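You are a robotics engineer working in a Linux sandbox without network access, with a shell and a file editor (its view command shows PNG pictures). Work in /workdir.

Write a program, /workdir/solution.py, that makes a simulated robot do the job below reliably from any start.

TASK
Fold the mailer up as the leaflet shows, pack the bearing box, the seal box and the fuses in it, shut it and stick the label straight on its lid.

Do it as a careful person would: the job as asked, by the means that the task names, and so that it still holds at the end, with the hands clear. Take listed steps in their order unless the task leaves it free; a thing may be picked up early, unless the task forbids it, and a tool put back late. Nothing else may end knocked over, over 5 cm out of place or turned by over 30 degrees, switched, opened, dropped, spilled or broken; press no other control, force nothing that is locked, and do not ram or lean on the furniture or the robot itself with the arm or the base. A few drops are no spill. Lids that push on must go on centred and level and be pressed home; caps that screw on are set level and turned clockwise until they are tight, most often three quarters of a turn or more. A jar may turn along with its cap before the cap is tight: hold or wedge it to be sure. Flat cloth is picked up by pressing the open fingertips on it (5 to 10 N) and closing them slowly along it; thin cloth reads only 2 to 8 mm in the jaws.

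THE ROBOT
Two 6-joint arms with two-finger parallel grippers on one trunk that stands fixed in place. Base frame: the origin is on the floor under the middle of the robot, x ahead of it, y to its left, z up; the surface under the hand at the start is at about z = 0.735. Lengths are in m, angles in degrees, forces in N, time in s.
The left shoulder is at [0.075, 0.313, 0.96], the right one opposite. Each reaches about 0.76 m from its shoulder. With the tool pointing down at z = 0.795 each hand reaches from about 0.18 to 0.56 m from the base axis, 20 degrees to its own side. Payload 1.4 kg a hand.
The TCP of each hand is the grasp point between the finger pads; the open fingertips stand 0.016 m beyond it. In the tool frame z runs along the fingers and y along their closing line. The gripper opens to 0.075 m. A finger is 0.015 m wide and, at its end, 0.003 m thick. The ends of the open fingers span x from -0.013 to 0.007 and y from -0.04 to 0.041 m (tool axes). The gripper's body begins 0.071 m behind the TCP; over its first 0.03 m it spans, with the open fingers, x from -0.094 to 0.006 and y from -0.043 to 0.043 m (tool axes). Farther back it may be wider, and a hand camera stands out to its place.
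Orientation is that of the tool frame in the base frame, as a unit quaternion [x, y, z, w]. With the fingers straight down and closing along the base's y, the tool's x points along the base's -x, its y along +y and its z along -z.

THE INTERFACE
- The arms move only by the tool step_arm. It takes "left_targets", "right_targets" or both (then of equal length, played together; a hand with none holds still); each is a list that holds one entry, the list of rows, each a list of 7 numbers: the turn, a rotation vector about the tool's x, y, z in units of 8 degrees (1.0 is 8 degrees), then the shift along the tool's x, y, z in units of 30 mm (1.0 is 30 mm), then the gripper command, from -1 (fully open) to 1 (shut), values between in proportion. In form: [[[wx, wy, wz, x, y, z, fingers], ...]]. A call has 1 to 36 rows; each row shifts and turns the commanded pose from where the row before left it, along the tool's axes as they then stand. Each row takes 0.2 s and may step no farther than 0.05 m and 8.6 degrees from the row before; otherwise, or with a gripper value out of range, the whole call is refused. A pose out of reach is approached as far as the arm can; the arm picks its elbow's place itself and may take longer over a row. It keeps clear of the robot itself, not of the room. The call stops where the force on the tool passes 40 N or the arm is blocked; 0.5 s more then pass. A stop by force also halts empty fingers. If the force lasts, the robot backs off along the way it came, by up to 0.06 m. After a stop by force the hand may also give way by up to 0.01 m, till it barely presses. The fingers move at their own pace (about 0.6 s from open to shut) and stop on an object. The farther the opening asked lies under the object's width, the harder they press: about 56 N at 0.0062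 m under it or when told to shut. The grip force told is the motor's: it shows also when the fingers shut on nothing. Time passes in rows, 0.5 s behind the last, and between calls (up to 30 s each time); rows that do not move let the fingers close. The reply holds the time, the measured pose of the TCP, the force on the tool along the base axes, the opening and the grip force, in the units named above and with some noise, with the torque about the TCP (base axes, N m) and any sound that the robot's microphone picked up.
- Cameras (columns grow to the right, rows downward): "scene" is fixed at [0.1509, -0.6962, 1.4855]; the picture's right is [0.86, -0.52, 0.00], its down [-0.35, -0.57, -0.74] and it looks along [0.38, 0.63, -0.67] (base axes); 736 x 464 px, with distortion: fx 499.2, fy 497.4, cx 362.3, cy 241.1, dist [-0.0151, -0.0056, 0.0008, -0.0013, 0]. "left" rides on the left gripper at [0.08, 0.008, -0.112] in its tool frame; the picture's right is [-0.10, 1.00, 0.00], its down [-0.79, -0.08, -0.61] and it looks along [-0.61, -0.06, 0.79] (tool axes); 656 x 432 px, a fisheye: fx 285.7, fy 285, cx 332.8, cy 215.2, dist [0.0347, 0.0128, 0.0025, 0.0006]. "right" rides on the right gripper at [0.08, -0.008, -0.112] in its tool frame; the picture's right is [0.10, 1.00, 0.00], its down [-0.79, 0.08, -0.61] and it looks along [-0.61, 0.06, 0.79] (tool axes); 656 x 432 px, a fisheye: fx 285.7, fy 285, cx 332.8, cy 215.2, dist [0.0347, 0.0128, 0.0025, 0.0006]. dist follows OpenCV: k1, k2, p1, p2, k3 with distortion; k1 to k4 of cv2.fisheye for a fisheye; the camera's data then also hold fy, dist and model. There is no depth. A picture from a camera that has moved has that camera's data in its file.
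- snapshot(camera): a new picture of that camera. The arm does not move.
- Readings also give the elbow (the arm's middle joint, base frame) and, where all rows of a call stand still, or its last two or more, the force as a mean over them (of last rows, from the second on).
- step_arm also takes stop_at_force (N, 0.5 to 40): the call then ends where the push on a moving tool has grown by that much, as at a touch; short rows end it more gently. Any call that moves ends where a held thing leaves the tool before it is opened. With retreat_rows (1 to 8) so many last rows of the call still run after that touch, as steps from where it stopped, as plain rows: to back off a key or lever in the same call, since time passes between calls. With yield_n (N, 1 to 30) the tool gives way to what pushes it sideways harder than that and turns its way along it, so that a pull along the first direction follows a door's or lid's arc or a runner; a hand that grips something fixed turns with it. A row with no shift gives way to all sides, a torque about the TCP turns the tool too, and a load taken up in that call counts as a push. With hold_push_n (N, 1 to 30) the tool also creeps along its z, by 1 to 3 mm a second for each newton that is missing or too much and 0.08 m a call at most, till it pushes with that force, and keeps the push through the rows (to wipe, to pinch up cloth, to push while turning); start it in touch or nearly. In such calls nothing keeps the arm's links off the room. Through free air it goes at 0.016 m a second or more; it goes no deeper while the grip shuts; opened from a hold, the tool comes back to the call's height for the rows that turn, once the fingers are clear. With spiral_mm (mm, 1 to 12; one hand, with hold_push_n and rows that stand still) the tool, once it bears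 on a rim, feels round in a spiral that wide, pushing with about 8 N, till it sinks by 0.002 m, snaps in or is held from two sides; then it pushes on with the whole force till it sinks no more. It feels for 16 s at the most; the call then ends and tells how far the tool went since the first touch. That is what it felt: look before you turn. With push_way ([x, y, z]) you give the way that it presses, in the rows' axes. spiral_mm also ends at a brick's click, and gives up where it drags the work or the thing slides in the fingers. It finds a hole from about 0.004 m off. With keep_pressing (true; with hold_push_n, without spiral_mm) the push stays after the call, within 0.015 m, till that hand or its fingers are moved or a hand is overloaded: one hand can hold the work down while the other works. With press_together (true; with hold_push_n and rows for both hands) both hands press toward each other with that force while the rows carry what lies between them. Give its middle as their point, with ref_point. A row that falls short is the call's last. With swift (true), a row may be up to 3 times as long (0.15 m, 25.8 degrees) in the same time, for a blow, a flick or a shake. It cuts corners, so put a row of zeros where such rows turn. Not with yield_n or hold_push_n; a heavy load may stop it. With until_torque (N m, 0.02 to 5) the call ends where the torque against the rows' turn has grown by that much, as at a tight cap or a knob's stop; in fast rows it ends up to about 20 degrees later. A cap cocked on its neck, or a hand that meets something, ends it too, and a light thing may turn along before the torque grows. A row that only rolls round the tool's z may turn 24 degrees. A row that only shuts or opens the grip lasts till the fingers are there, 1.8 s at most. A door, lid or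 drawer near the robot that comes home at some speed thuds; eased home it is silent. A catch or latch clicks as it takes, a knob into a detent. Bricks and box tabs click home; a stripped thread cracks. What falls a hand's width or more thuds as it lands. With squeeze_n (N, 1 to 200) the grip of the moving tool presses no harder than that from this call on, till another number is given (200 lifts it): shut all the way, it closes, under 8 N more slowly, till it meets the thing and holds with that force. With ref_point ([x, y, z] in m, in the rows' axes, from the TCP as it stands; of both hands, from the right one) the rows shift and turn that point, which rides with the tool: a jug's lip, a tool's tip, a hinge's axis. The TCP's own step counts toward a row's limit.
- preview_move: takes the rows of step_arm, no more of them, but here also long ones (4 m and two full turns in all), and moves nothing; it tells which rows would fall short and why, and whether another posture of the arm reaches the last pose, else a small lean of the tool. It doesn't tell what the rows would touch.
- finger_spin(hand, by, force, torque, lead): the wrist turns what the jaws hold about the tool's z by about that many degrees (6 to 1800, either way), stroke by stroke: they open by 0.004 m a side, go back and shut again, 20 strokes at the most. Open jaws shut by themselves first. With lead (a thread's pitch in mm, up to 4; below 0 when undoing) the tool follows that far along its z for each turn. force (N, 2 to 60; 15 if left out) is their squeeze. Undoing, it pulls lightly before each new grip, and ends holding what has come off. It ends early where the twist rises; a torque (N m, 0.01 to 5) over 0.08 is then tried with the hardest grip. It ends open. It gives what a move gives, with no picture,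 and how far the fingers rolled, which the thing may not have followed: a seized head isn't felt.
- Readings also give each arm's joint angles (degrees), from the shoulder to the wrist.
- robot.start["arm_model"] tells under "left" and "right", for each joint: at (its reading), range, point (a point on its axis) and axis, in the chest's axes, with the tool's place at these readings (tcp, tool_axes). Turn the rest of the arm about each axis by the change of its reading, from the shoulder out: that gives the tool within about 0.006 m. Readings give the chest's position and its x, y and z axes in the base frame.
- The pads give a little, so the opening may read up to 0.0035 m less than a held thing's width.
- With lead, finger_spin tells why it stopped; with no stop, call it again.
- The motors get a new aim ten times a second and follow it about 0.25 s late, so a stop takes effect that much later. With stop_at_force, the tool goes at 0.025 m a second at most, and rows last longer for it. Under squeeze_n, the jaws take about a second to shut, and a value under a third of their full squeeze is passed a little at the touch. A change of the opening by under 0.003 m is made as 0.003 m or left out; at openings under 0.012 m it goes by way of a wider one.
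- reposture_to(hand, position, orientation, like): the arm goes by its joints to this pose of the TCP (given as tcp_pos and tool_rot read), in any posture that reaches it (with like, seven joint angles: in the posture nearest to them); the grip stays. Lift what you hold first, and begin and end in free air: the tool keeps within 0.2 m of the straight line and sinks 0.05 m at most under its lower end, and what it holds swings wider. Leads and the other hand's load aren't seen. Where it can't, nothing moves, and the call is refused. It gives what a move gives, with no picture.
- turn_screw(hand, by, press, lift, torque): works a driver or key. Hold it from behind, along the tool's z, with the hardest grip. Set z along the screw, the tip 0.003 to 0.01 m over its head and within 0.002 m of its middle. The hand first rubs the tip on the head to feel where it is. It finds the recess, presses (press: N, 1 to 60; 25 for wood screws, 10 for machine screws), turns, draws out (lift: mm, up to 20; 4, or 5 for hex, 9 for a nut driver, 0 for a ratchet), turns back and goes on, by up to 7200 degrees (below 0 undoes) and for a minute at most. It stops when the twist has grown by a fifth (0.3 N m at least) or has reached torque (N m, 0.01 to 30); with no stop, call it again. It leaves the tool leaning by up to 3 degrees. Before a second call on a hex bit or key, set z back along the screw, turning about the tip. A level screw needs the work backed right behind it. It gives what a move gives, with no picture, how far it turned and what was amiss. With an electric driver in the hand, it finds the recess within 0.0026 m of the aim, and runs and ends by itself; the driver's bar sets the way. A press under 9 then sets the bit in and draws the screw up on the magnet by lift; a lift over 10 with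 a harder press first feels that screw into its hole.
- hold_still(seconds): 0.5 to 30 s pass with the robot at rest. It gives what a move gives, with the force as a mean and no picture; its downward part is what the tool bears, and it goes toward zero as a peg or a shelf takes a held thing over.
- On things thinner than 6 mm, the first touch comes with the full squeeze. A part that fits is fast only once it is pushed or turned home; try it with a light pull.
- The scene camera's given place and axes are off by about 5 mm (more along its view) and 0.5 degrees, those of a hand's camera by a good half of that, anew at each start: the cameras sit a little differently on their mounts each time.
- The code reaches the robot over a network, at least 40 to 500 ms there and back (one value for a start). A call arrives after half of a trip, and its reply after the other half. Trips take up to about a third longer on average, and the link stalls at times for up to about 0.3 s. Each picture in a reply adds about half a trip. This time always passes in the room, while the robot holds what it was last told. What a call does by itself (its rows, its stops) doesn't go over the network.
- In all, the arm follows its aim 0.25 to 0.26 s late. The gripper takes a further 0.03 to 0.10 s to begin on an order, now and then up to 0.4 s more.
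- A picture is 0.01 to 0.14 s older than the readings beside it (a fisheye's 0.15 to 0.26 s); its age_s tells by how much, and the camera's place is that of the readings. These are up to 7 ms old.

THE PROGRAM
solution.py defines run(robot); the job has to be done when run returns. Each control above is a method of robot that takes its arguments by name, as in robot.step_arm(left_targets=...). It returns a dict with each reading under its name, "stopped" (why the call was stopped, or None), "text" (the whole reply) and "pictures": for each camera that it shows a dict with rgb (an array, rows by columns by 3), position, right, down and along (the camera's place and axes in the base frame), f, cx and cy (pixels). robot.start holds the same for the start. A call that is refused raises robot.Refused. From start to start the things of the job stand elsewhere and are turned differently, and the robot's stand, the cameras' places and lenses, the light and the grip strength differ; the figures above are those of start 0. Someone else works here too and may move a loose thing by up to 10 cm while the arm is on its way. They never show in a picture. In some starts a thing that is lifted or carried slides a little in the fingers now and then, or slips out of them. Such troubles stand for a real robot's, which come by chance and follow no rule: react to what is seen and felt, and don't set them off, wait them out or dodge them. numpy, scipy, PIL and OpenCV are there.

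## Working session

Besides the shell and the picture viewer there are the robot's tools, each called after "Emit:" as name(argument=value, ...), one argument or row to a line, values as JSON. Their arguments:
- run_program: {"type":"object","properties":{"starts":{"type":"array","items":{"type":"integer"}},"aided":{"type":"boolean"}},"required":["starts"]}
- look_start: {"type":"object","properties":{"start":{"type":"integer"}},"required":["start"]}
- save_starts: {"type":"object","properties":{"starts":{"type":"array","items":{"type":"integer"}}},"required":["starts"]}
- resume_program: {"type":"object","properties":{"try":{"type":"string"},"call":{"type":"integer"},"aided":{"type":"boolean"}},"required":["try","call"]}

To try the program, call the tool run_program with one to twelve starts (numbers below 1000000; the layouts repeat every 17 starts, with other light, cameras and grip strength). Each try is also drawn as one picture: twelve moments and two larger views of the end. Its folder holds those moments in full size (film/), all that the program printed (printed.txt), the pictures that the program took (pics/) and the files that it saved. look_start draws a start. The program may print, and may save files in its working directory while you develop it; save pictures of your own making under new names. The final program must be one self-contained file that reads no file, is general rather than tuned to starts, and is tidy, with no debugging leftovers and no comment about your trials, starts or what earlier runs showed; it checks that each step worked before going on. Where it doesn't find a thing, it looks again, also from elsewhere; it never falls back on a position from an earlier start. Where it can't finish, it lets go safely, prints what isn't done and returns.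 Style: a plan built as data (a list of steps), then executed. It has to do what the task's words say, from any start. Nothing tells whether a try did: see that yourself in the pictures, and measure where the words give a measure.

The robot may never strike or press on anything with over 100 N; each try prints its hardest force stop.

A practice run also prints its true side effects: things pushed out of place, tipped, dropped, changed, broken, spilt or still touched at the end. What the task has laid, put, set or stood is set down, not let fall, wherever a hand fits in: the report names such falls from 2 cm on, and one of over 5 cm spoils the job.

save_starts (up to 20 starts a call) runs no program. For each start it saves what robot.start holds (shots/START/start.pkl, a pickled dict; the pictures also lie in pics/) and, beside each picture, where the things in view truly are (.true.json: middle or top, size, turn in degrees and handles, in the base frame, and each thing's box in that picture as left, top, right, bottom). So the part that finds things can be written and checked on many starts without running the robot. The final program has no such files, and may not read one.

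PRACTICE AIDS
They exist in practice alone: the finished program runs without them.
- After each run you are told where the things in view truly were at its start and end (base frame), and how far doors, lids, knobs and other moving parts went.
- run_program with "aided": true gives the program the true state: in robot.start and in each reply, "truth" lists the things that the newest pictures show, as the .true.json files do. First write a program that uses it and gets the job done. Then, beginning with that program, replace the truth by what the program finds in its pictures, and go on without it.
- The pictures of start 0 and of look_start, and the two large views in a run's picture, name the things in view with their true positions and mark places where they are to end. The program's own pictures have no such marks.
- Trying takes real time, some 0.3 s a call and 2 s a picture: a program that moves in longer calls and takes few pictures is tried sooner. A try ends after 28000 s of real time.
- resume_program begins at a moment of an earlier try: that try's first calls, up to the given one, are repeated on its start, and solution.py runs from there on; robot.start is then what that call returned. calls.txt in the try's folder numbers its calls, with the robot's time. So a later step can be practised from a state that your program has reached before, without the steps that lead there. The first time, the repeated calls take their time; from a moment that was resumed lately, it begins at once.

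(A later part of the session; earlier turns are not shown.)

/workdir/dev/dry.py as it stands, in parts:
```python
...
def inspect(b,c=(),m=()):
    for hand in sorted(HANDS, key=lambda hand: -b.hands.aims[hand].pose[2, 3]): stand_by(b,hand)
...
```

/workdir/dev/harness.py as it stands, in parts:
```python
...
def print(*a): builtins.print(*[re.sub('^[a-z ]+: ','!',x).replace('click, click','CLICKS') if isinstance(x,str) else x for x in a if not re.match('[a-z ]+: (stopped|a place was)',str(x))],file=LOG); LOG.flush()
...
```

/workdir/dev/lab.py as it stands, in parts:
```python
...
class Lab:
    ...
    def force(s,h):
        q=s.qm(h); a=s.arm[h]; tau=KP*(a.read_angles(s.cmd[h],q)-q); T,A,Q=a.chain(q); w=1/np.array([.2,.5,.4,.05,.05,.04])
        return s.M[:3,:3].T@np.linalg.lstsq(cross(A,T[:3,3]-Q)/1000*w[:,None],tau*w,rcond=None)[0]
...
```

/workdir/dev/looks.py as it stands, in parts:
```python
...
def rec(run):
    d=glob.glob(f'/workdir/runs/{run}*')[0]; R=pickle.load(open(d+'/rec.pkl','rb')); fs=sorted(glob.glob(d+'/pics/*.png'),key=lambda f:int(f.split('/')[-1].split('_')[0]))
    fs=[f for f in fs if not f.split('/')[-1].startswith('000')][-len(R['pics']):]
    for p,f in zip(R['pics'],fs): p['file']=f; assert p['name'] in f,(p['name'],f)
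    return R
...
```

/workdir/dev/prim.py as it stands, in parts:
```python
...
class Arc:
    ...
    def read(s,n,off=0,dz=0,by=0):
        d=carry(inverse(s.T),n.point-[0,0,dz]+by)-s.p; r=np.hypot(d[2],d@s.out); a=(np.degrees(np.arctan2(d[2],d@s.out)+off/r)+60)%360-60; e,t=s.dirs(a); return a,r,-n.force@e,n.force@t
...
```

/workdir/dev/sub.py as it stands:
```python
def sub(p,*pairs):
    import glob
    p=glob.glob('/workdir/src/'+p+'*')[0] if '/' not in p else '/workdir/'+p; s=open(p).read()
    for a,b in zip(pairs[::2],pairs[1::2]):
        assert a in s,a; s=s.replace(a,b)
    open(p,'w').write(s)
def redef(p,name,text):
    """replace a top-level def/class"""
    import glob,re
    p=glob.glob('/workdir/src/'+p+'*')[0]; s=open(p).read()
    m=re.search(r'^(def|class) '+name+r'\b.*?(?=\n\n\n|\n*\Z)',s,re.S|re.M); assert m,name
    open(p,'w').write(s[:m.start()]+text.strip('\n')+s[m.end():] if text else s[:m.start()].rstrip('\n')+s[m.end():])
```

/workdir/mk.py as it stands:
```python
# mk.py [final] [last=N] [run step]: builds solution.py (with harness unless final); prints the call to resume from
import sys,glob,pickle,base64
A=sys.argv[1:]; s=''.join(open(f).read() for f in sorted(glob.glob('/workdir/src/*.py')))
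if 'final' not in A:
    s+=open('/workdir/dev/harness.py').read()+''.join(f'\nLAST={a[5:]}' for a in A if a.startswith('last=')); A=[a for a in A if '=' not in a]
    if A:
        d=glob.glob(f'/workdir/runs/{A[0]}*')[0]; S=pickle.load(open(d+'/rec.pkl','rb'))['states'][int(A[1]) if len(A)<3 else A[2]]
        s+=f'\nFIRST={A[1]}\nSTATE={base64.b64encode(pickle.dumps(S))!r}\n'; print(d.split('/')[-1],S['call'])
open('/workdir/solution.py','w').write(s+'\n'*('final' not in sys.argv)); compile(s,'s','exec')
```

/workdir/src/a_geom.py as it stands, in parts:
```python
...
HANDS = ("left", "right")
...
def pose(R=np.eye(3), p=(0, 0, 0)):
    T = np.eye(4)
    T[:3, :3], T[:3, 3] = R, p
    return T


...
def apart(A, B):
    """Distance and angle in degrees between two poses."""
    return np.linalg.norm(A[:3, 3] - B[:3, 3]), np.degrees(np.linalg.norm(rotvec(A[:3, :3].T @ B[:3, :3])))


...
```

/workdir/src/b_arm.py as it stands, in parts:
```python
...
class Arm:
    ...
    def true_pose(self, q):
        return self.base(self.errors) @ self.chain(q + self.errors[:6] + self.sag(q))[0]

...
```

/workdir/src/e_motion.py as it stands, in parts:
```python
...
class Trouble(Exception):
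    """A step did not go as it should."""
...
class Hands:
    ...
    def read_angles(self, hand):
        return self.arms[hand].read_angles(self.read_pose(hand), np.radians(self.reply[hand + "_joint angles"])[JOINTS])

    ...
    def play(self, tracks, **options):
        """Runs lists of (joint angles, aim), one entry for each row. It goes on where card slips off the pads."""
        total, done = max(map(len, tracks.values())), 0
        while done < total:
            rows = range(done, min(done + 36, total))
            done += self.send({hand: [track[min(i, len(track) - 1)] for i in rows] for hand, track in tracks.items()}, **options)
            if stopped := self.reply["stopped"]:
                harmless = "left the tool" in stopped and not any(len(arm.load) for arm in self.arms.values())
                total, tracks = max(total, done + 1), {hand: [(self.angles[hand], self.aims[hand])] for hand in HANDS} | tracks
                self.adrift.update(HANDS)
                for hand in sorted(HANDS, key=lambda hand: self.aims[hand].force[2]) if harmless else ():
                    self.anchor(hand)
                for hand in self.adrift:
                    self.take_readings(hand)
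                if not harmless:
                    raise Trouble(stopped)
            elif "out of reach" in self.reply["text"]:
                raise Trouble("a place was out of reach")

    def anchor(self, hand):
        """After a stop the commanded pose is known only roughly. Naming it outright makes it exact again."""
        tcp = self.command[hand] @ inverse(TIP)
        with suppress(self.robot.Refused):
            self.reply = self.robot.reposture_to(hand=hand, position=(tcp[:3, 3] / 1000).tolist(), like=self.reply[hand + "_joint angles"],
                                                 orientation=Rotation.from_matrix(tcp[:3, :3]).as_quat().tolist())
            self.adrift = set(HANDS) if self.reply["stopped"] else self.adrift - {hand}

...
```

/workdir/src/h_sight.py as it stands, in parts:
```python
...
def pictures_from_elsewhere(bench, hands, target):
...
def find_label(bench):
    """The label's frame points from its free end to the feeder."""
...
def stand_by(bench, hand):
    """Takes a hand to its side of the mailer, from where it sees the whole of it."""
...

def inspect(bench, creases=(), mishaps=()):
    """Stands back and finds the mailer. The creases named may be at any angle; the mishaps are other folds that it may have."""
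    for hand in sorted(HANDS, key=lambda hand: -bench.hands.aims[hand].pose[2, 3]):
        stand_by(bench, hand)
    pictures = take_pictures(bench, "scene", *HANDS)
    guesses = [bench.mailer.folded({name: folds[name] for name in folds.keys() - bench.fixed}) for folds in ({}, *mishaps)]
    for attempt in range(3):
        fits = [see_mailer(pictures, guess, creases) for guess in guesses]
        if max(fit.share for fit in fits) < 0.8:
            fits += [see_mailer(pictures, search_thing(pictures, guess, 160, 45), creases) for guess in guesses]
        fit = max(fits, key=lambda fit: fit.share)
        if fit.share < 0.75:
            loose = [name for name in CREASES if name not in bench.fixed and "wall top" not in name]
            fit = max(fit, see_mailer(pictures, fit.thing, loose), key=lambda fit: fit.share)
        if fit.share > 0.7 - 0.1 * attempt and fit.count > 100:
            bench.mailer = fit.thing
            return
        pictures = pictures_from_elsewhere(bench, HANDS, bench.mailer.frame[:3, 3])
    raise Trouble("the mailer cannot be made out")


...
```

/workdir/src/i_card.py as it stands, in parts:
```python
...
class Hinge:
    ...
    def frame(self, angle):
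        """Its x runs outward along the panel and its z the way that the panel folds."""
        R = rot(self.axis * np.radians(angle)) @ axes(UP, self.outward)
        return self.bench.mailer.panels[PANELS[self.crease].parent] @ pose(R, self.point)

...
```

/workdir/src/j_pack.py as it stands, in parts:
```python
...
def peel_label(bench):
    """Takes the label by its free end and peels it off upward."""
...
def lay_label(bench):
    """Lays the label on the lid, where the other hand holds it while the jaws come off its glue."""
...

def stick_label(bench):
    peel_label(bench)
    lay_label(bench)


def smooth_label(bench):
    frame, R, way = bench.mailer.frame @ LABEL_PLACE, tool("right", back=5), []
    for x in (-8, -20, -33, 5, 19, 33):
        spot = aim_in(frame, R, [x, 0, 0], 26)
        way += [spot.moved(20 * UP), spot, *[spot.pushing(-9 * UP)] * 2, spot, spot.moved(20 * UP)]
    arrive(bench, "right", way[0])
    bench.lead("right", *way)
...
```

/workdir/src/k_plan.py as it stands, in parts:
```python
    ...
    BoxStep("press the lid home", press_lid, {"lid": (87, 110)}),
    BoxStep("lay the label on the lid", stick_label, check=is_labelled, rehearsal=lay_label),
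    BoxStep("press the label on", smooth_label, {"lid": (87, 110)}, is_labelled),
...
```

Emit:
run_program(
  starts=[7],
  aided=true,
)

```text
start 7: the program ran to its end; ended at 176 s after 72 calls; force stops 0; side effects: pk label is still touched; picture: runs/081_start7/film.png
truly, at the start (base frame, m): mailer middle [0.343, 0.021, 0.736], turned -64.0 degrees; bearing box middle [0.547, 0.353, 0.753], turned 85.0 degrees; mailer inside top [0.347, 0.023, 0.738], turned -64.0 degrees; seal box middle [0.465, 0.378, 0.758], turned 74.0 degrees; fuses middle [0.383, 0.402, 0.755], turned 84.0 degrees; label middle [0.422, -0.311, 0.81], turned -98.0 degrees; mailer front wall middle [0.266, -0.016, 0.736], turned to 0.0 degrees (shut 90.0, open 0.0); mailer left front ear middle [0.217, 0.087, 0.736], turned to -0.0 degrees (shut 90.0, open 0.0); mailer right front ear middle [0.318, -0.119, 0.736], turned to -0.0 degrees (shut 90.0, open 0.0); mailer left outer wall middle [0.289, 0.131, 0.736], turned to -0.0 degrees (shut 90.0, open 0.0); mailer right outer wall middle [0.397, -0.088, 0.736], turned to -0.0 degrees (shut 90.0, open 0.0); mailer back wall middle [0.42, 0.059, 0.736], turned to -0.0 degrees (shut 90.0, open 0.0); mailer left wall top middle [0.275, 0.16, 0.736], turned to 0.0 degrees (shut 90.0, open 0.0); mailer right wall top middle [0.411, -0.118, 0.736], turned to 0.0 degrees (shut 90.0, open 0.0); mailer left back ear middle [0.368, 0.162, 0.736], turned to 0.0 degrees (shut 90.0, open 0.0); mailer right back ear middle [0.469, -0.044, 0.736], turned to 0.0 degrees (shut 90.0, open 0.0)
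truly, at the end (base frame, m): mailer middle [0.343, 0.021, 0.736], turned -64.0 degrees; bearing box middle [0.547, 0.353, 0.753], turned 85.0 degrees; mailer inside top [0.347, 0.023, 0.738], turned -64.0 degrees; seal box middle [0.465, 0.378, 0.758], turned 74.0 degrees; fuses middle [0.383, 0.402, 0.755], turned 84.0 degrees; label middle [0.429, -0.313, 0.864], turned -99.0 degrees; label feeder middle [0.465, -0.317, 0.772], turned -98.0 degrees; mailer left inner wall middle [0.261, 0.189, 0.737], turned to -0.0 degrees (shut 90.0, open 0.0); mailer left wall top middle [0.275, 0.16, 0.737], turned to -0.0 degrees (shut 90.0, open 0.0); mailer right inner wall middle [0.425, -0.146, 0.737], turned to -0.0 degrees (shut 90.0, open 0.0); mailer left back ear middle [0.368, 0.161, 0.737], turned to 0.0 degrees (shut 90.0, open 0.0); mailer left outer wall middle [0.289, 0.131, 0.737], turned to 0.0 degrees (shut 90.0, open 0.0); mailer left lid wing middle [0.45, 0.189, 0.737], turned to 0.0 degrees (shut 90.0, open 0.0); mailer right wall top middle [0.411, -0.118, 0.737], turned to 0.1 degrees (shut 90.0, open 0.0); spares board middle [0.465, 0.378, 0.739], turned 81.0 degrees; mailer right front ear middle [0.318, -0.119, 0.737], turned to 0.0 degrees (shut 90.0, open 0.0)
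truly, parts that move: mailer front wall turns from 90 (shut) to 0 (open) degrees: 0 at the start, 0 to 0 on the way, 0 at the end; mailer left front ear turns from 90 (shut) to 0 (open) degrees: -0 at the start, -0 to -0 on the way, 0 at the end; mailer right front ear turns from 90 (shut) to 0 (open) degrees: -0 at the start, -0 to -0 on the way, 0 at the end; mailer left outer wall turns from 90 (shut) to 0 (open) degrees: -0 at the start, -0 to -0 on the way, 0 at the end; mailer right outer wall turns from 90 (shut) to 0 (open) degrees: -0 at the start, -0 to -0 on the way, -0 at the end; mailer back wall turns from 90 (shut) to 0 (open) degrees: -0 at the start, -0 to -0 on the way, -0 at the end; mailer left wall top turns from 90 (shut) to 0 (open) degrees: 0 at the start, 0 to 0 on the way, -0 at the end; mailer right wall top turns from 90 (shut) to 0 (open) degrees: 0 at the start, 0 to 0.1 on the way, 0.1 at the end
reached 0 cpu 19
```

```bash
cd /workdir; sed -n '/^# survey/,$p' runs/081*/log.txt | cut -c1-220
```

```text
# survey[63] M-11,4,0 dz0,-0 edge 238 bb:0,-3,0,0 l:3,-1,0,1
-0
    [64] l95,246,175 d2,-3,-0 F0,0,-0 w0.0 go
    [65] r-124,-311,95 d-1,0,-1 F2,0,-2 w29.9 go
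  saw[66] l:5,1,0,0
   ft [-0.2, -0.4, 0.5] [0.01, 0.02, -0.01] g 0.1 tip -49,-9,20 lab 5,1,0 0
[-28.4, 9.3, 0.0, 164.2, -35.9, 55.2, 71.7]
    [67] r-102,-312,77 d1,3,-0 F-2,0,1 w29.9 peel_test
   ft [0.1, 0.0, 1.3] [0.0, 0.06, 0.04] g 0.0 tip -29,3,2 lab 5,1,0 0
    [68] r-98,-316,90 d3,-1,8 F0,0,-2 w0.3 peel_test
   ft [-0.3, 0.6, 1.3] [0.0, -0.09, 0.03] g 52.7 tip -24,1,15 lab 11,1,9 0
    [69] r-98,-316,90 d3,-1,8 F0,0,-2 w0.3 peel_test
   ft [-2.6, 0.8, 2.2] [-0.03, -0.02, -0.11] g 52.8 tip -24,1,15 lab 11,1,9 0
    [70] r-97,-317,99 d0,2,1 F0,0,-0 w0.3 peel_test
   ft [0.6, -0.3, -2.4] [0.12, -0.08, 0.12] g 52.6 tip -22,2,24 lab 12,1,13 17
    [71] r-91,-322,120 d0,1,0 F0,0,0 w0.3 peel_test
   ft [0.6, 0.2, -0.8] [0.0, -0.03, 0.02] g 52.4 tip -15,1,45 lab 15,0,24 35
    [72] r-90,-321,156 d0,2,1 F-1,0,1 w0.3 peel_test
   ft [0.1, 0.3, -1.3] [-0.01, -0.04, 0.01] g 52.5 tip -15,2,81 lab 12,0,54 44
# STOPPED done
```

```bash
cd /workdir && ./tf 078_start7 400 500 FU; ./tf 078_start7 400 460 BE;  ./tf 078_start7 400 500 SE; ./tf 078_start15 360 430 FU; grep -l "has moved" runs/*/log.txt | tr '\n' ' '
```

```text
[400]383,402,755,y174,t0 [466]420,357,755,y175,t0 [480]421,357,755,y175,t0 [481]422,359,755,y175,t0 [482]413,360,796,y175,t0 [483]412,360,796,y175,t0 [485]356,-69,820,y179,t6 [486]363,-79,753,y179,t6 [488]362,-80,749,y179,t0 [498]362,-79,749,y179,t0 [500]362,-80,749,y179,t0 
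[400]547,353,753,y175,t0 [427]543,353,753,y175,t0 [428]541,344,786,y176,t1 [431]366,-16,817,y91,t10 [432]381,-9,752,y90,t9 [434]381,-7,747,y90,t0 
[400]465,378,758,y164,t0 [448]466,381,758,y164,t0 [449]451,383,794,y164,t1 [452]384,-64,823,y180,t3 [453]403,-72,753,y179,t3 [455]404,-72,752,y180,t0 [486]403,-72,752,y180,t0 [498]402,-72,752,y180,t0 
[360]521,341,755,y42,t0 [413]523,339,755,y42,t0 [414]517,335,797,y42,t0 [417]392,-56,825,y-1,t6 [418]398,-63,752,y0,t6 [420]398,-64,749,y0,t0 [430]400,-64,749,y0,t0 
runs/072_start8/log.txt runs/078_start15/log.txt runs/078_start7/log.txt 
```

```bash
cd /workdir && export OMP_NUM_THREADS=1 OPENBLAS_NUM_THREADS=1 && python - <<'E'
import sys; sys.path.insert(0,'dev')
from sub import *
sub('e_','''                harmless = "left the tool" in stopped and not any(len(arm.load) for arm in self.arms.values())
''','''                harmless = all(self.is_harmless(hand, stopped) for hand in tracks)
''','''    def anchor(self, hand):''','''    def is_harmless(self, hand, stop):
        """Card may slip off the pads, and a hand that has kept up with its aim has not run into anything."""
        aim = self.aims[hand]
        if "force" in stop:
            return not aim.force.any() and apart(self.arms[hand].true_pose(self.read_angles(hand)), aim.pose)[0] < 15
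        return "left the tool" in stop and not len(self.arms[hand].load)

    def anchor(self, hand):''',' It goes on where card slips off the pads."""',' It goes on after a harmless stop."""')
sub('h_','''def inspect(bench, creases=(), mishaps=()):
    """Stands back and finds the mailer. The creases named may be at any angle; the mishaps are other folds that it may have."""
    for hand in sorted(HANDS, key=lambda hand: -bench.hands.aims[hand].pose[2, 3]):
        stand_by(bench, hand)
''','''def inspect(bench, creases=(), mishaps=(), hands=HANDS):
    """Stands back and finds the mailer. The creases named may be at any angle; the mishaps are other folds that it may have."""
    for hand in sorted(hands, key=lambda hand: -bench.hands.aims[hand].pose[2, 3]):
        stand_by(bench, hand)
''','pictures_from_elsewhere(bench, HANDS, bench.mailer.frame[:3, 3])','pictures_from_elsewhere(bench, hands, bench.mailer.frame[:3, 3])')
redef('j_','stick_label','''def stick_label(bench):
    if bench.attempt:
        find_label(bench)
    peel_label(bench)
    for _ in range(3):
        with suppress(Trouble):
            return lay_label(bench)
        if bench.hands.aims["right"].opening:
            raise Trouble("the label was let go too soon")
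        inspect(bench, hands=["left"])
''')
E
python mk.py
```

```text
(no output)
```

Emit:
run_program(
  starts=[2,5,10,16],
  aided=true,
)

```text
start 2: the program ran to its end; ended at 495 s after 252 calls; force stops 0; side effects: none; picture: runs/082_start2/film.png
truly, at the start (base frame, m): mailer middle [0.222, -0.179, 0.736], turned -77.0 degrees; bearing box middle [0.447, 0.289, 0.753], turned 157.0 degrees; mailer inside top [0.226, -0.178, 0.738], turned -77.0 degrees; seal box middle [0.398, 0.219, 0.758], turned 146.0 degrees; fuses middle [0.349, 0.148, 0.755], turned 156.0 degrees; label middle [0.309, -0.473, 0.81], turned -59.0 degrees; spares board middle [0.398, 0.219, 0.739], turned 153.0 degrees; mailer left lid wing middle [0.365, -0.04, 0.736], turned to 0.0 degrees (shut 90.0, open 0.0); mailer left back ear middle [0.278, -0.048, 0.736], turned to 0.0 degrees (shut 90.0, open 0.0); mailer left inner wall middle [0.18, 0.003, 0.736], turned to 0.0 degrees (shut 90.0, open 0.0); mailer right back ear middle [0.33, -0.272, 0.736], turned to 0.0 degrees (shut 90.0, open 0.0); mailer left wall top middle [0.187, -0.028, 0.736], turned to 0.0 degrees (shut 90.0, open 0.0); mailer back wall middle [0.306, -0.16, 0.736], turned to -0.0 degrees (shut 90.0, open 0.0); mailer right outer wall middle [0.25, -0.298, 0.736], turned to -0.0 degrees (shut 90.0, open 0.0); mailer right lid wing middle [0.411, -0.241, 0.736], turned to 0.0 degrees (shut 90.0, open 0.0); mailer right wall top middle [0.257, -0.33, 0.736], turned to 0.0 degrees (shut 90.0, open 0.0)
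truly, at the end (base frame, m): mailer middle [0.353, -0.143, 0.736], turned -73.0 degrees; bearing box middle [0.447, 0.289, 0.753], turned 157.0 degrees; mailer inside top [0.357, -0.142, 0.738], turned -73.0 degrees; seal box middle [0.398, 0.219, 0.758], turned 146.0 degrees; fuses middle [0.349, 0.148, 0.755], turned 156.0 degrees; label middle [0.309, -0.473, 0.81], turned -59.0 degrees; label feeder middle [0.345, -0.451, 0.772], turned -59.0 degrees; mailer left inner wall middle [0.299, 0.035, 0.737], turned to -0.0 degrees (shut 90.0, open 0.0); spares board middle [0.398, 0.219, 0.739], turned 153.0 degrees; mailer right inner wall middle [0.408, -0.322, 0.737], turned to -0.0 degrees (shut 90.0, open 0.0); mailer right front ear middle [0.307, -0.277, 0.745], turned to 0.0 degrees (shut 90.0, open 0.0); mailer left wall top middle [0.308, 0.005, 0.737], turned to 0.2 degrees (shut 90.0, open 0.0); mailer right wall top middle [0.398, -0.291, 0.737], turned to 0.1 degrees (shut 90.0, open 0.0); mailer left back ear middle [0.4, -0.009, 0.737], turned to 0.1 degrees (shut 90.0, open 0.0); mailer left outer wall middle [0.318, -0.026, 0.737], turned to 0.1 degrees (shut 90.0, open 0.0); mailer right outer wall middle [0.389, -0.26, 0.737], turned to 0.2 degrees (shut 90.0, open 0.0)
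truly, parts that move: mailer left lid wing turns from 90 (shut) to 0 (open) degrees: 0 at the start, 0 to 0.3 on the way, 0.3 at the end; mailer left back ear turns from 90 (shut) to 0 (open) degrees: 0 at the start, 0 to 0.2 on the way, 0.1 at the end; mailer left inner wall turns from 90 (shut) to 0 (open) degrees: 0 at the start, 0 to 0 on the way, -0 at the end; mailer right back ear turns from 90 (shut) to 0 (open) degrees: 0 at the start, -0.1 to 0.5 on the way, 0.3 at the end; mailer left wall top turns from 90 (shut) to 0 (open) degrees: 0 at the start, 0 to 0.2 on the way, 0.2 at the end; mailer back wall turns from 90 (shut) to 0 (open) degrees: -0 at the start, -0 to 0.1 on the way, 0.1 at the end; mailer right outer wall turns from 90 (shut) to 0 (open) degrees: -0 at the start, -0 to 0.2 on the way, 0.2 at the end; mailer right lid wing turns from 90 (shut) to 0 (open) degrees: 0 at the start, 0 to 0.7 on the way, 0.6 at the end
reached 1 cpu 45

start 5: the program ran to its end; ended at 1428 s after 543 calls; force stops 0; side effects: none; picture: runs/082_start5/film.png
truly, at the start (base frame, m): mailer middle [0.444, -0.109, 0.736], turned -116.0 degrees; bearing box middle [0.471, 0.217, 0.753], turned -2.0 degrees; mailer inside top [0.448, -0.111, 0.738], turned -116.0 degrees; seal box middle [0.491, 0.3, 0.758], turned -13.0 degrees; fuses middle [0.512, 0.383, 0.755], turned -3.0 degrees; label middle [0.482, -0.345, 0.81], turned -122.0 degrees; mailer right inner wall middle [0.362, -0.277, 0.736], turned to 0.0 degrees (shut 90.0, open 0.0); mailer right wall top middle [0.376, -0.248, 0.736], turned to 0.0 degrees (shut 90.0, open 0.0); label feeder middle [0.518, -0.368, 0.772], turned -122.0 degrees; mailer right outer wall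 middle [0.39, -0.219, 0.736], turned to -0.0 degrees (shut 90.0, open 0.0); spares board middle [0.491, 0.3, 0.739], turned -6.0 degrees; mailer right front ear middle [0.318, -0.175, 0.736], turned to -0.0 degrees (shut 90.0, open 0.0); mailer right back ear middle [0.469, -0.249, 0.736], turned to 0.0 degrees (shut 90.0, open 0.0); mailer right lid wing middle [0.552, -0.276, 0.736], turned to 0.0 degrees (shut 90.0, open 0.0)
truly, at the end (base frame, m): label middle [0.408, -0.054, 0.794], turned -84.0 degrees; label feeder middle [0.518, -0.368, 0.772], turned -122.0 degrees; mailer left wall top middle [0.388, 0.058, 0.795], turned to 82.8 degrees (shut 90.0, open 0.0); mailer right wall top middle [0.409, -0.121, 0.795], turned to 83.9 degrees (shut 90.0, open 0.0); spares board middle [0.491, 0.3, 0.739], turned -6.0 degrees; mailer left outer wall middle [0.387, 0.061, 0.766], turned to 89.6 degrees (shut 90.0, open 0.0); mailer right outer wall middle [0.409, -0.124, 0.766], turned to 89.5 degrees (shut 90.0, open 0.0); mailer left inner wall middle [0.388, 0.054, 0.767], turned to 96.4 degrees (shut 90.0, open 0.0); mailer right inner wall middle [0.408, -0.117, 0.767], turned to 95.3 degrees (shut 90.0, open 0.0); mailer lid middle [0.399, -0.031, 0.792], turned to 91.2 degrees (shut 90.0, open 0.0); mailer front wall middle [0.342, -0.038, 0.765], turned to 89.2 degrees (shut 90.0, open 0.0); mailer tuck flap middle [0.345, -0.038, 0.764], turned to 88.3 degrees (shut 90.0, open 0.0); mailer back wall middle [0.454, -0.025, 0.766], turned to 91.2 degrees (shut 90.0, open 0.0)
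truly, parts that move: mailer right inner wall turns from 90 (shut) to 0 (open) degrees: 0 at the start, 0 to 99.6 on the way, 95.3 at the end; mailer right wall top turns from 90 (shut) to 0 (open) degrees: 0 at the start, 0 to 98.7 on the way, 83.9 at the end; mailer right outer wall turns from 90 (shut) to 0 (open) degrees: -0 at the start, -0 to 90.4 on the way, 89.5 at the end; mailer right front ear turns from 90 (shut) to 0 (open) degrees: -0 at the start, -71 to 156.5 on the way, 89.5 at the end; mailer right back ear turns from 90 (shut) to 0 (open) degrees: 0 at the start, 0 to 155.1 on the way, 89.5 at the end; mailer right lid wing turns from 90 (shut) to 0 (open) degrees: 0 at the start, 0 to 172 on the way, 94.3 at the end; mailer left front ear turns from 90 (shut) to 0 (open) degrees: -0 at the start, -71 to 166.1 on the way, 89.5 at the end; mailer left inner wall turns from 90 (shut) to 0 (open) degrees: 0 at the start, 0 to 105.5 on the way, 96.4 at the end
reached all cpu 66

start 10: the program ran to its end; ended at 455 s after 199 calls; force stops 0; side effects: none; picture: runs/082_start10/film.png
truly, at the start (base frame, m): mailer middle [0.454, 0.063, 0.736], turned -85.0 degrees; bearing box middle [0.583, 0.346, 0.753], turned -51.0 degrees; mailer inside top [0.458, 0.063, 0.738], turned -85.0 degrees; seal box middle [0.659, 0.385, 0.758], turned -62.0 degrees; fuses middle [0.735, 0.425, 0.755], turned -52.0 degrees; label middle [0.533, -0.298, 0.81], turned -113.0 degrees; mailer right front ear middle [0.38, -0.059, 0.736], turned to -0.0 degrees (shut 90.0, open 0.0); mailer front wall middle [0.369, 0.055, 0.736], turned to 0.0 degrees (shut 90.0, open 0.0); mailer right outer wall middle [0.465, -0.059, 0.736], turned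 to -0.0 degrees (shut 90.0, open 0.0); mailer right wall top middle [0.468, -0.092, 0.736], turned to 0.0 degrees (shut 90.0, open 0.0); mailer right inner wall middle [0.471, -0.123, 0.736], turned to 0.0 degrees (shut 90.0, open 0.0); mailer right back ear middle [0.548, -0.044, 0.736], turned to 0.0 degrees (shut 90.0, open 0.0); mailer left front ear middle [0.36, 0.169, 0.736], turned to -0.0 degrees (shut 90.0, open 0.0); mailer back wall middle [0.539, 0.07, 0.736], turned to -0.0 degrees (shut 90.0, open 0.0); mailer left outer wall middle [0.443, 0.185, 0.736], turned to -0.0 degrees (shut 90.0, open 0.0); mailer right lid wing middle [0.633, -0.025, 0.736], turned to 0.0 degrees (shut 90.0, open 0.0)
truly, at the end (base frame, m): mailer middle [0.399, -0.07, 0.736], turned -79.0 degrees; bearing box middle [0.583, 0.346, 0.753], turned -51.0 degrees; mailer inside top [0.403, -0.069, 0.738], turned -79.0 degrees; seal box middle [0.659, 0.385, 0.758], turned -62.0 degrees; fuses middle [0.735, 0.425, 0.755], turned -52.0 degrees; label middle [0.533, -0.298, 0.81], turned -113.0 degrees; mailer left inner wall middle [0.365, 0.113, 0.737], turned to -0.0 degrees (shut 90.0, open 0.0); mailer right inner wall middle [0.434, -0.254, 0.737], turned to -0.0 degrees (shut 90.0, open 0.0); mailer left wall top middle [0.371, 0.082, 0.737], turned to 0.2 degrees (shut 90.0, open 0.0); mailer right front ear middle [0.339, -0.198, 0.746], turned to 0.2 degrees (shut 90.0, open 0.0); mailer right wall top middle [0.428, -0.222, 0.737], turned to -0.1 degrees (shut 90.0, open 0.0); mailer left outer wall middle [0.377, 0.05, 0.737], turned to 0.3 degrees (shut 90.0, open 0.0); mailer right outer wall middle [0.422, -0.19, 0.737], turned to 0.3 degrees (shut 90.0, open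 0.0); mailer left back ear middle [0.461, 0.058, 0.737], turned to 0.4 degrees (shut 90.0, open 0.0); mailer left front ear middle [0.297, 0.028, 0.746], turned to 0.1 degrees (shut 90.0, open 0.0); label feeder middle [0.572, -0.315, 0.772], turned -113.0 degrees
truly, parts that move: mailer right front ear turns from 90 (shut) to 0 (open) degrees: -0 at the start, -0 to 0.2 on the way, 0.2 at the end; mailer front wall turns from 90 (shut) to 0 (open) degrees: 0 at the start, -0.1 to 43.8 on the way, 19 at the end; mailer right outer wall turns from 90 (shut) to 0 (open) degrees: -0 at the start, -0 to 0.3 on the way, 0.3 at the end; mailer right wall top turns from 90 (shut) to 0 (open) degrees: 0 at the start, -0.1 to 0 on the way, -0.1 at the end; mailer right inner wall turns from 90 (shut) to 0 (open) degrees: 0 at the start, 0 to 0 on the way, -0 at the end; mailer right back ear turns from 90 (shut) to 0 (open) degrees: 0 at the start, 0 to 0 on the way, 0 at the end; mailer left front ear turns from 90 (shut) to 0 (open) degrees: -0 at the start, -0.1 to 0.2 on the way, 0.1 at the end; mailer back wall turns from 90 (shut) to 0 (open) degrees: -0 at the start, -0 to 0.1 on the way, 0.1 at the end
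reached 1 cpu 39

start 16: the program ran to its end; ended at 1559 s after 647 calls; force stops 0; side effects: none; picture: runs/082_start16/film.png
truly, at the start (base frame, m): mailer middle [0.355, 0.048, 0.736], turned -73.0 degrees; bearing box middle [0.34, 0.42, 0.753], turned -120.0 degrees; mailer inside top [0.359, 0.049, 0.738], turned -73.0 degrees; seal box middle [0.404, 0.362, 0.758], turned -131.0 degrees; fuses middle [0.467, 0.304, 0.755], turned -121.0 degrees; label middle [0.427, -0.32, 0.81], turned -95.0 degrees; mailer front wall middle [0.273, 0.022, 0.736], turned to 0.0 degrees (shut 90.0, open 0.0); mailer right front ear middle [0.309, -0.087, 0.736], turned to -0.0 degrees (shut 90.0, open 0.0); mailer right outer wall middle [0.391, -0.069, 0.736], turned to -0.0 degrees (shut 90.0, open 0.0); spares board middle [0.404, 0.362, 0.739], turned -124.0 degrees; mailer left front ear middle [0.24, 0.132, 0.736], turned to -0.0 degrees (shut 90.0, open 0.0); mailer right wall top middle [0.401, -0.1, 0.736], turned to 0.0 degrees (shut 90.0, open 0.0); mailer left inner wall middle [0.299, 0.226, 0.736], turned to 0.0 degrees (shut 90.0, open 0.0); mailer right inner wall middle [0.41, -0.13, 0.736], turned to 0.0 degrees (shut 90.0, open 0.0); mailer left wall top middle [0.309, 0.196, 0.736], turned to 0.0 degrees (shut 90.0, open 0.0); mailer left outer wall middle [0.318, 0.165, 0.736], turned to -0.0 degrees (shut 90.0, open 0.0)
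truly, at the end (base frame, m): label middle [0.401, -0.08, 0.794], turned -93.0 degrees; label feeder middle [0.47, -0.324, 0.772], turned -95.0 degrees; mailer right wall top middle [0.39, -0.147, 0.795], turned to 81.8 degrees (shut 90.0, open 0.0); mailer left wall top middle [0.397, 0.034, 0.795], turned to 82.9 degrees (shut 90.0, open 0.0); spares board middle [0.404, 0.361, 0.739], turned -124.0 degrees; mailer right outer wall middle [0.39, -0.15, 0.766], turned to 89.6 degrees (shut 90.0, open 0.0); mailer left outer wall middle [0.398, 0.037, 0.766], turned to 89.6 degrees (shut 90.0, open 0.0); mailer right inner wall middle [0.39, -0.143, 0.767], turned to 97.4 degrees (shut 90.0, open 0.0); mailer left inner wall middle [0.397, 0.03, 0.767], turned to 96.4 degrees (shut 90.0, open 0.0); mailer lid middle [0.394, -0.056, 0.792], turned to 91.2 degrees (shut 90.0, open 0.0); mailer front wall middle [0.337, -0.054, 0.765], turned to 89.2 degrees (shut 90.0, open 0.0); mailer back wall middle [0.449, -0.059, 0.766], turned to 91.2 degrees (shut 90.0, open 0.0)
truly, parts that move: mailer front wall turns from 90 (shut) to 0 (open) degrees: 0 at the start, 0 to 152.8 on the way, 89.2 at the end; mailer right front ear turns from 90 (shut) to 0 (open) degrees: -0 at the start, -50.8 to 155.7 on the way, 89.5 at the end; mailer right outer wall turns from 90 (shut) to 0 (open) degrees: -0 at the start, -0 to 90.4 on the way, 89.6 at the end; mailer left front ear turns from 90 (shut) to 0 (open) degrees: -0 at the start, -50.8 to 167.9 on the way, 89.5 at the end; mailer right wall top turns from 90 (shut) to 0 (open) degrees: 0 at the start, 0 to 98.8 on the way, 81.8 at the end; mailer left inner wall turns from 90 (shut) to 0 (open) degrees: 0 at the start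, 0 to 99.4 on the way, 96.4 at the end; mailer right inner wall turns from 90 (shut) to 0 (open) degrees: 0 at the start, 0 to 99.5 on the way, 97.4 at the end; mailer left wall top turns from 90 (shut) to 0 (open) degrees: 0 at the start, 0 to 99.6 on the way, 82.9 at the end
reached all cpu 75
```

```bash
cd /workdir; ./lga 082
```

```text
== 082_start10
# survey[63] M-5,-1,-0 dz-1,-1 edge 333 bb:0,-3,0,-1 sb:5,1,0,0 f:1,4,0,-0 l:5,-2,0,0 #0 fw=13 # STOPPED it did not work in 4 tries 
== 082_start16
# survey[64] M-4,-3,-1 dz-1,-0 edge 233 l:3,0,0,1 #0 fw=17 #1 fw=90 lfe=-25 rfe=-25 #2 rbe=17 #3 rbe=84 #4 bw=41 lbe=90 #5 lfe=90 #6 rfe=80 #7 row=16 #8 low=16 gl[349] row=5(20) >>[360] !CLICKS #9 low=90 >>[395] !CLICKS insp[403] rbe=90(82) #10 row=90 saw[416] bb:-3,-2,0,0 saw[418] bb:-1,-3,0,1 #11 bb@2,41,11,-1 t0 saw[437] sb:-3,-2,0,0 saw[439] sb:0,-3,0,1 #12 sb@25,-27,16,0 t0 saw[458] f:-2,3,0,0 saw[476] f:-3,1,0,1 #13 f@-19,-31,13,0 t0 #14 rlw=94 #15 llw=95 #16 tf=52 >>[570] STOP r2 (right): the held thing left the tool insp[584] l=92(101) #17 l=92 #18 l=92 saw[607] l:5,-1,0,0 #19 l@9,-23,58,-1 t2 #20 l=91 l@8,-24,58,-1 t2 
== 082_start2
# survey[63] M2,-2,-0 dz0,1 edge 153 #0 fw=17 # STOPPED it did not work in 4 tries 
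== 082_start5
# survey[63] M-3,1,0 dz0,-1 edge 278 f:0,-3,0,-0 #0 fw=14 #1 fw=94 lfe=-39 rfe=-39 #2 rbe=16 #3 rbe=82 #4 bw=41 lbe=89 #5 lfe=90 #6 rfe=81 #7 row=16 #8 low=16 gl[300] row=0(18) >>[311] !CLICKS #9 low=90 >>[336] !CLICKS insp[344] rfe=90(81) #10 row=90 #11 bb@4,40,11,89 t0 #12 sb@21,-25,16,89 t0 saw[408] f:4,0,0,1 #13 f@-20,-30,13,0 t0 #14 rlw=94 #15 llw=96 #16 tf=52 #17 l=92 #18 l=92 saw[516] l:5,0,0,0 #19 l@4,-24,58,-1 t2 #20 l=91 l@5,-24,58,-1 t2 
```

```bash
cd /workdir && F() { ./lgs $1 1 1 200 | grep '^\[[0-9]*\] r' | sed 's/\(w[0-9.]*\) [lr][-0-9,]* d[-0-9,]* F[-0-9,]* w[0-9.]*/\1/' | sed -n "$2"; }; for s in 2 10; do echo S$s; F 082_start$s '1,5p'; grep '^#0' runs/082_start$s/log.txt; done; for s in 5 16; do echo S$s; F 082_start$s '1,4p'; done; ./tf 082_start2 130 260 fw MA; python - <<'E'
import sys; sys.argv[1:]=[]
exec(open('/workdir/dev/looks.py').read())
for r in ('082_start2','082_start10'):
    R=rec(r); c0=R['states'][1]['call']
    print([(l['name'][:2],l['end'],round(l['mailer'][1]['folds']['front wall'])) for l in R['looks'] if l['call']>=c0])
E
```

```text
S2
[138] r-112,-45,13 d-1,0,0 F1,0,-4 w40.3
[139] r-107,-47,23 d-5,-2,0 F5,1,-2 w40.3 fw=28
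[140] r-101,-48,31 d-13,-3,-2 F4,1,1 w40.3 fw=37
[141] r-39,-42,52 d33,3,9 F1,0,-0 w39.9 M8,-2,5
[142] r-27,-44,50 d28,1,4 F0,0,1 w39.9 M8,-2,5
#0[106] @358,-158,-19 fw=17 
S10
[111] r-115,-44,10 d-3,1,1 F1,0,-2 w39.9
[112] r-108,-44,25 d-5,1,2 F5,0,-2 w40.5 fw=29
[113] r-103,-46,32 d-14,-1,-1 F4,0,0 w40.3 fw=36
[114] r-42,-41,56 d29,4,13 F1,1,-2 w39.9 M6,-2,3
[115] r-28,-43,52 d26,2,7 F0,0,0 w39.9 M6,-2,3
#0[93] @381,-115,17 fw=13 
S5
[110] r-113,-45,8 d0,0,-0 F0,0,-1 w40.0
[111] r-107,-45,25 d-4,0,2 F6,1,-3 w40.3 fw=31
[112] r-99,-48,33 d-11,-3,-1 F4,1,-1 w40.3 fw=39
[113] r-91,-50,40 d-19,-5,-4 F5,0,0 w40.3 M4,-1,3 fw=48
S16
[112] r-111,-46,11 d1,-1,-2 F-1,-1,5 w40.1
[113] r-105,-47,22 d-2,-2,-1 F4,0,4 w40.5 fw=30
[114] r-96,-47,33 d-8,-2,-1 F5,0,2 w40.5 fw=44
[115] r-76,-46,44 d-5,-1,1 F6,0,-0 w40.5 fw=67
[130]-/343,-142,737,y9,t0 [134]17/343,-142,737,y9,t0 [135]17/343,-142,736,y9,t0 [139]28/344,-142,736,y9,t0 [140]37/345,-142,736,y10,t0 [141]18/352,-142,736,y14,t0 [148]18/352,-142,737,y14,t0 [150]-/352,-142,737,y14,t0 [158]-/342,-142,736,y10,t0 [159]-/341,-142,736,y10,t0 [161]-/341,-142,737,y10,t0 [167]18/341,-142,737,y10,t0 [168]18/341,-142,736,y10,t0 [172]28/342,-142,736,y10,t0 [173]37/343,-142,736,y11,t0 [174]17/350,-142,736,y15,t0 [183]-/350,-142,736,y15,t0 [191]-/341,-141,736,y10,t0 [192]-/341,-142,736,y10,t0 [193]-/342,-142,736,y10,t0 [194]-/342,-142,737,y10,t0 [200]17/342,-142,737,y10,t0 [201]17/342,-143,736,y10,t0 [205]28/343,-143,736,y10,t0 [206]36/344,-143,736,y11,t0 [207]18/352,-142,736,y15,t0 [214]18/352,-142,737,y15,t0 [216]-/352,-142,737,y15,t0 [224]-/341,-142,736,y10,t0 [225]-/341,-143,736,y10,t0 [227]-/341,-143,737,y10,t0 [233]18/341,-143,737,y10,t0 [234]18/341,-143,736,y10,t0 [238]29/342,-143,736,y10,t0 [239]37/344,-143,736,y11,t0 [240]18/354,-143,736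,y17,t0 [247]18/353,-143,736,y17,t0 [249]-/353,-143,736,y17,t0 
[('gl', 108, 17), ('gl', 110, 17), ('in', 120, 17), ('gl', 122, 16), ('gl', 124, 17), ('in', 133, 17), ('gl', 137, 16), ('in', 153, 89), ('gl', 155, 16), ('gl', 157, 17), ('in', 166, 17), ('gl', 170, 16), ('in', 186, 89), ('gl', 188, 16), ('gl', 190, 17), ('in', 199, 17), ('gl', 203, 16), ('in', 219, 89), ('gl', 221, 16), ('gl', 223, 18), ('in', 232, 18), ('gl', 236, 16), ('in', 252, 89)]
[('gl', 95, 13), ('gl', 97, 14), ('in', 106, 14), ('gl', 110, 11), ('in', 126, 89), ('gl', 130, 13), ('in', 146, 89), ('gl', 150, 15), ('in', 166, 89), ('gl', 168, 15), ('gl', 170, 15), ('in', 179, 16), ('gl', 183, 14), ('in', 199, 89)]
```

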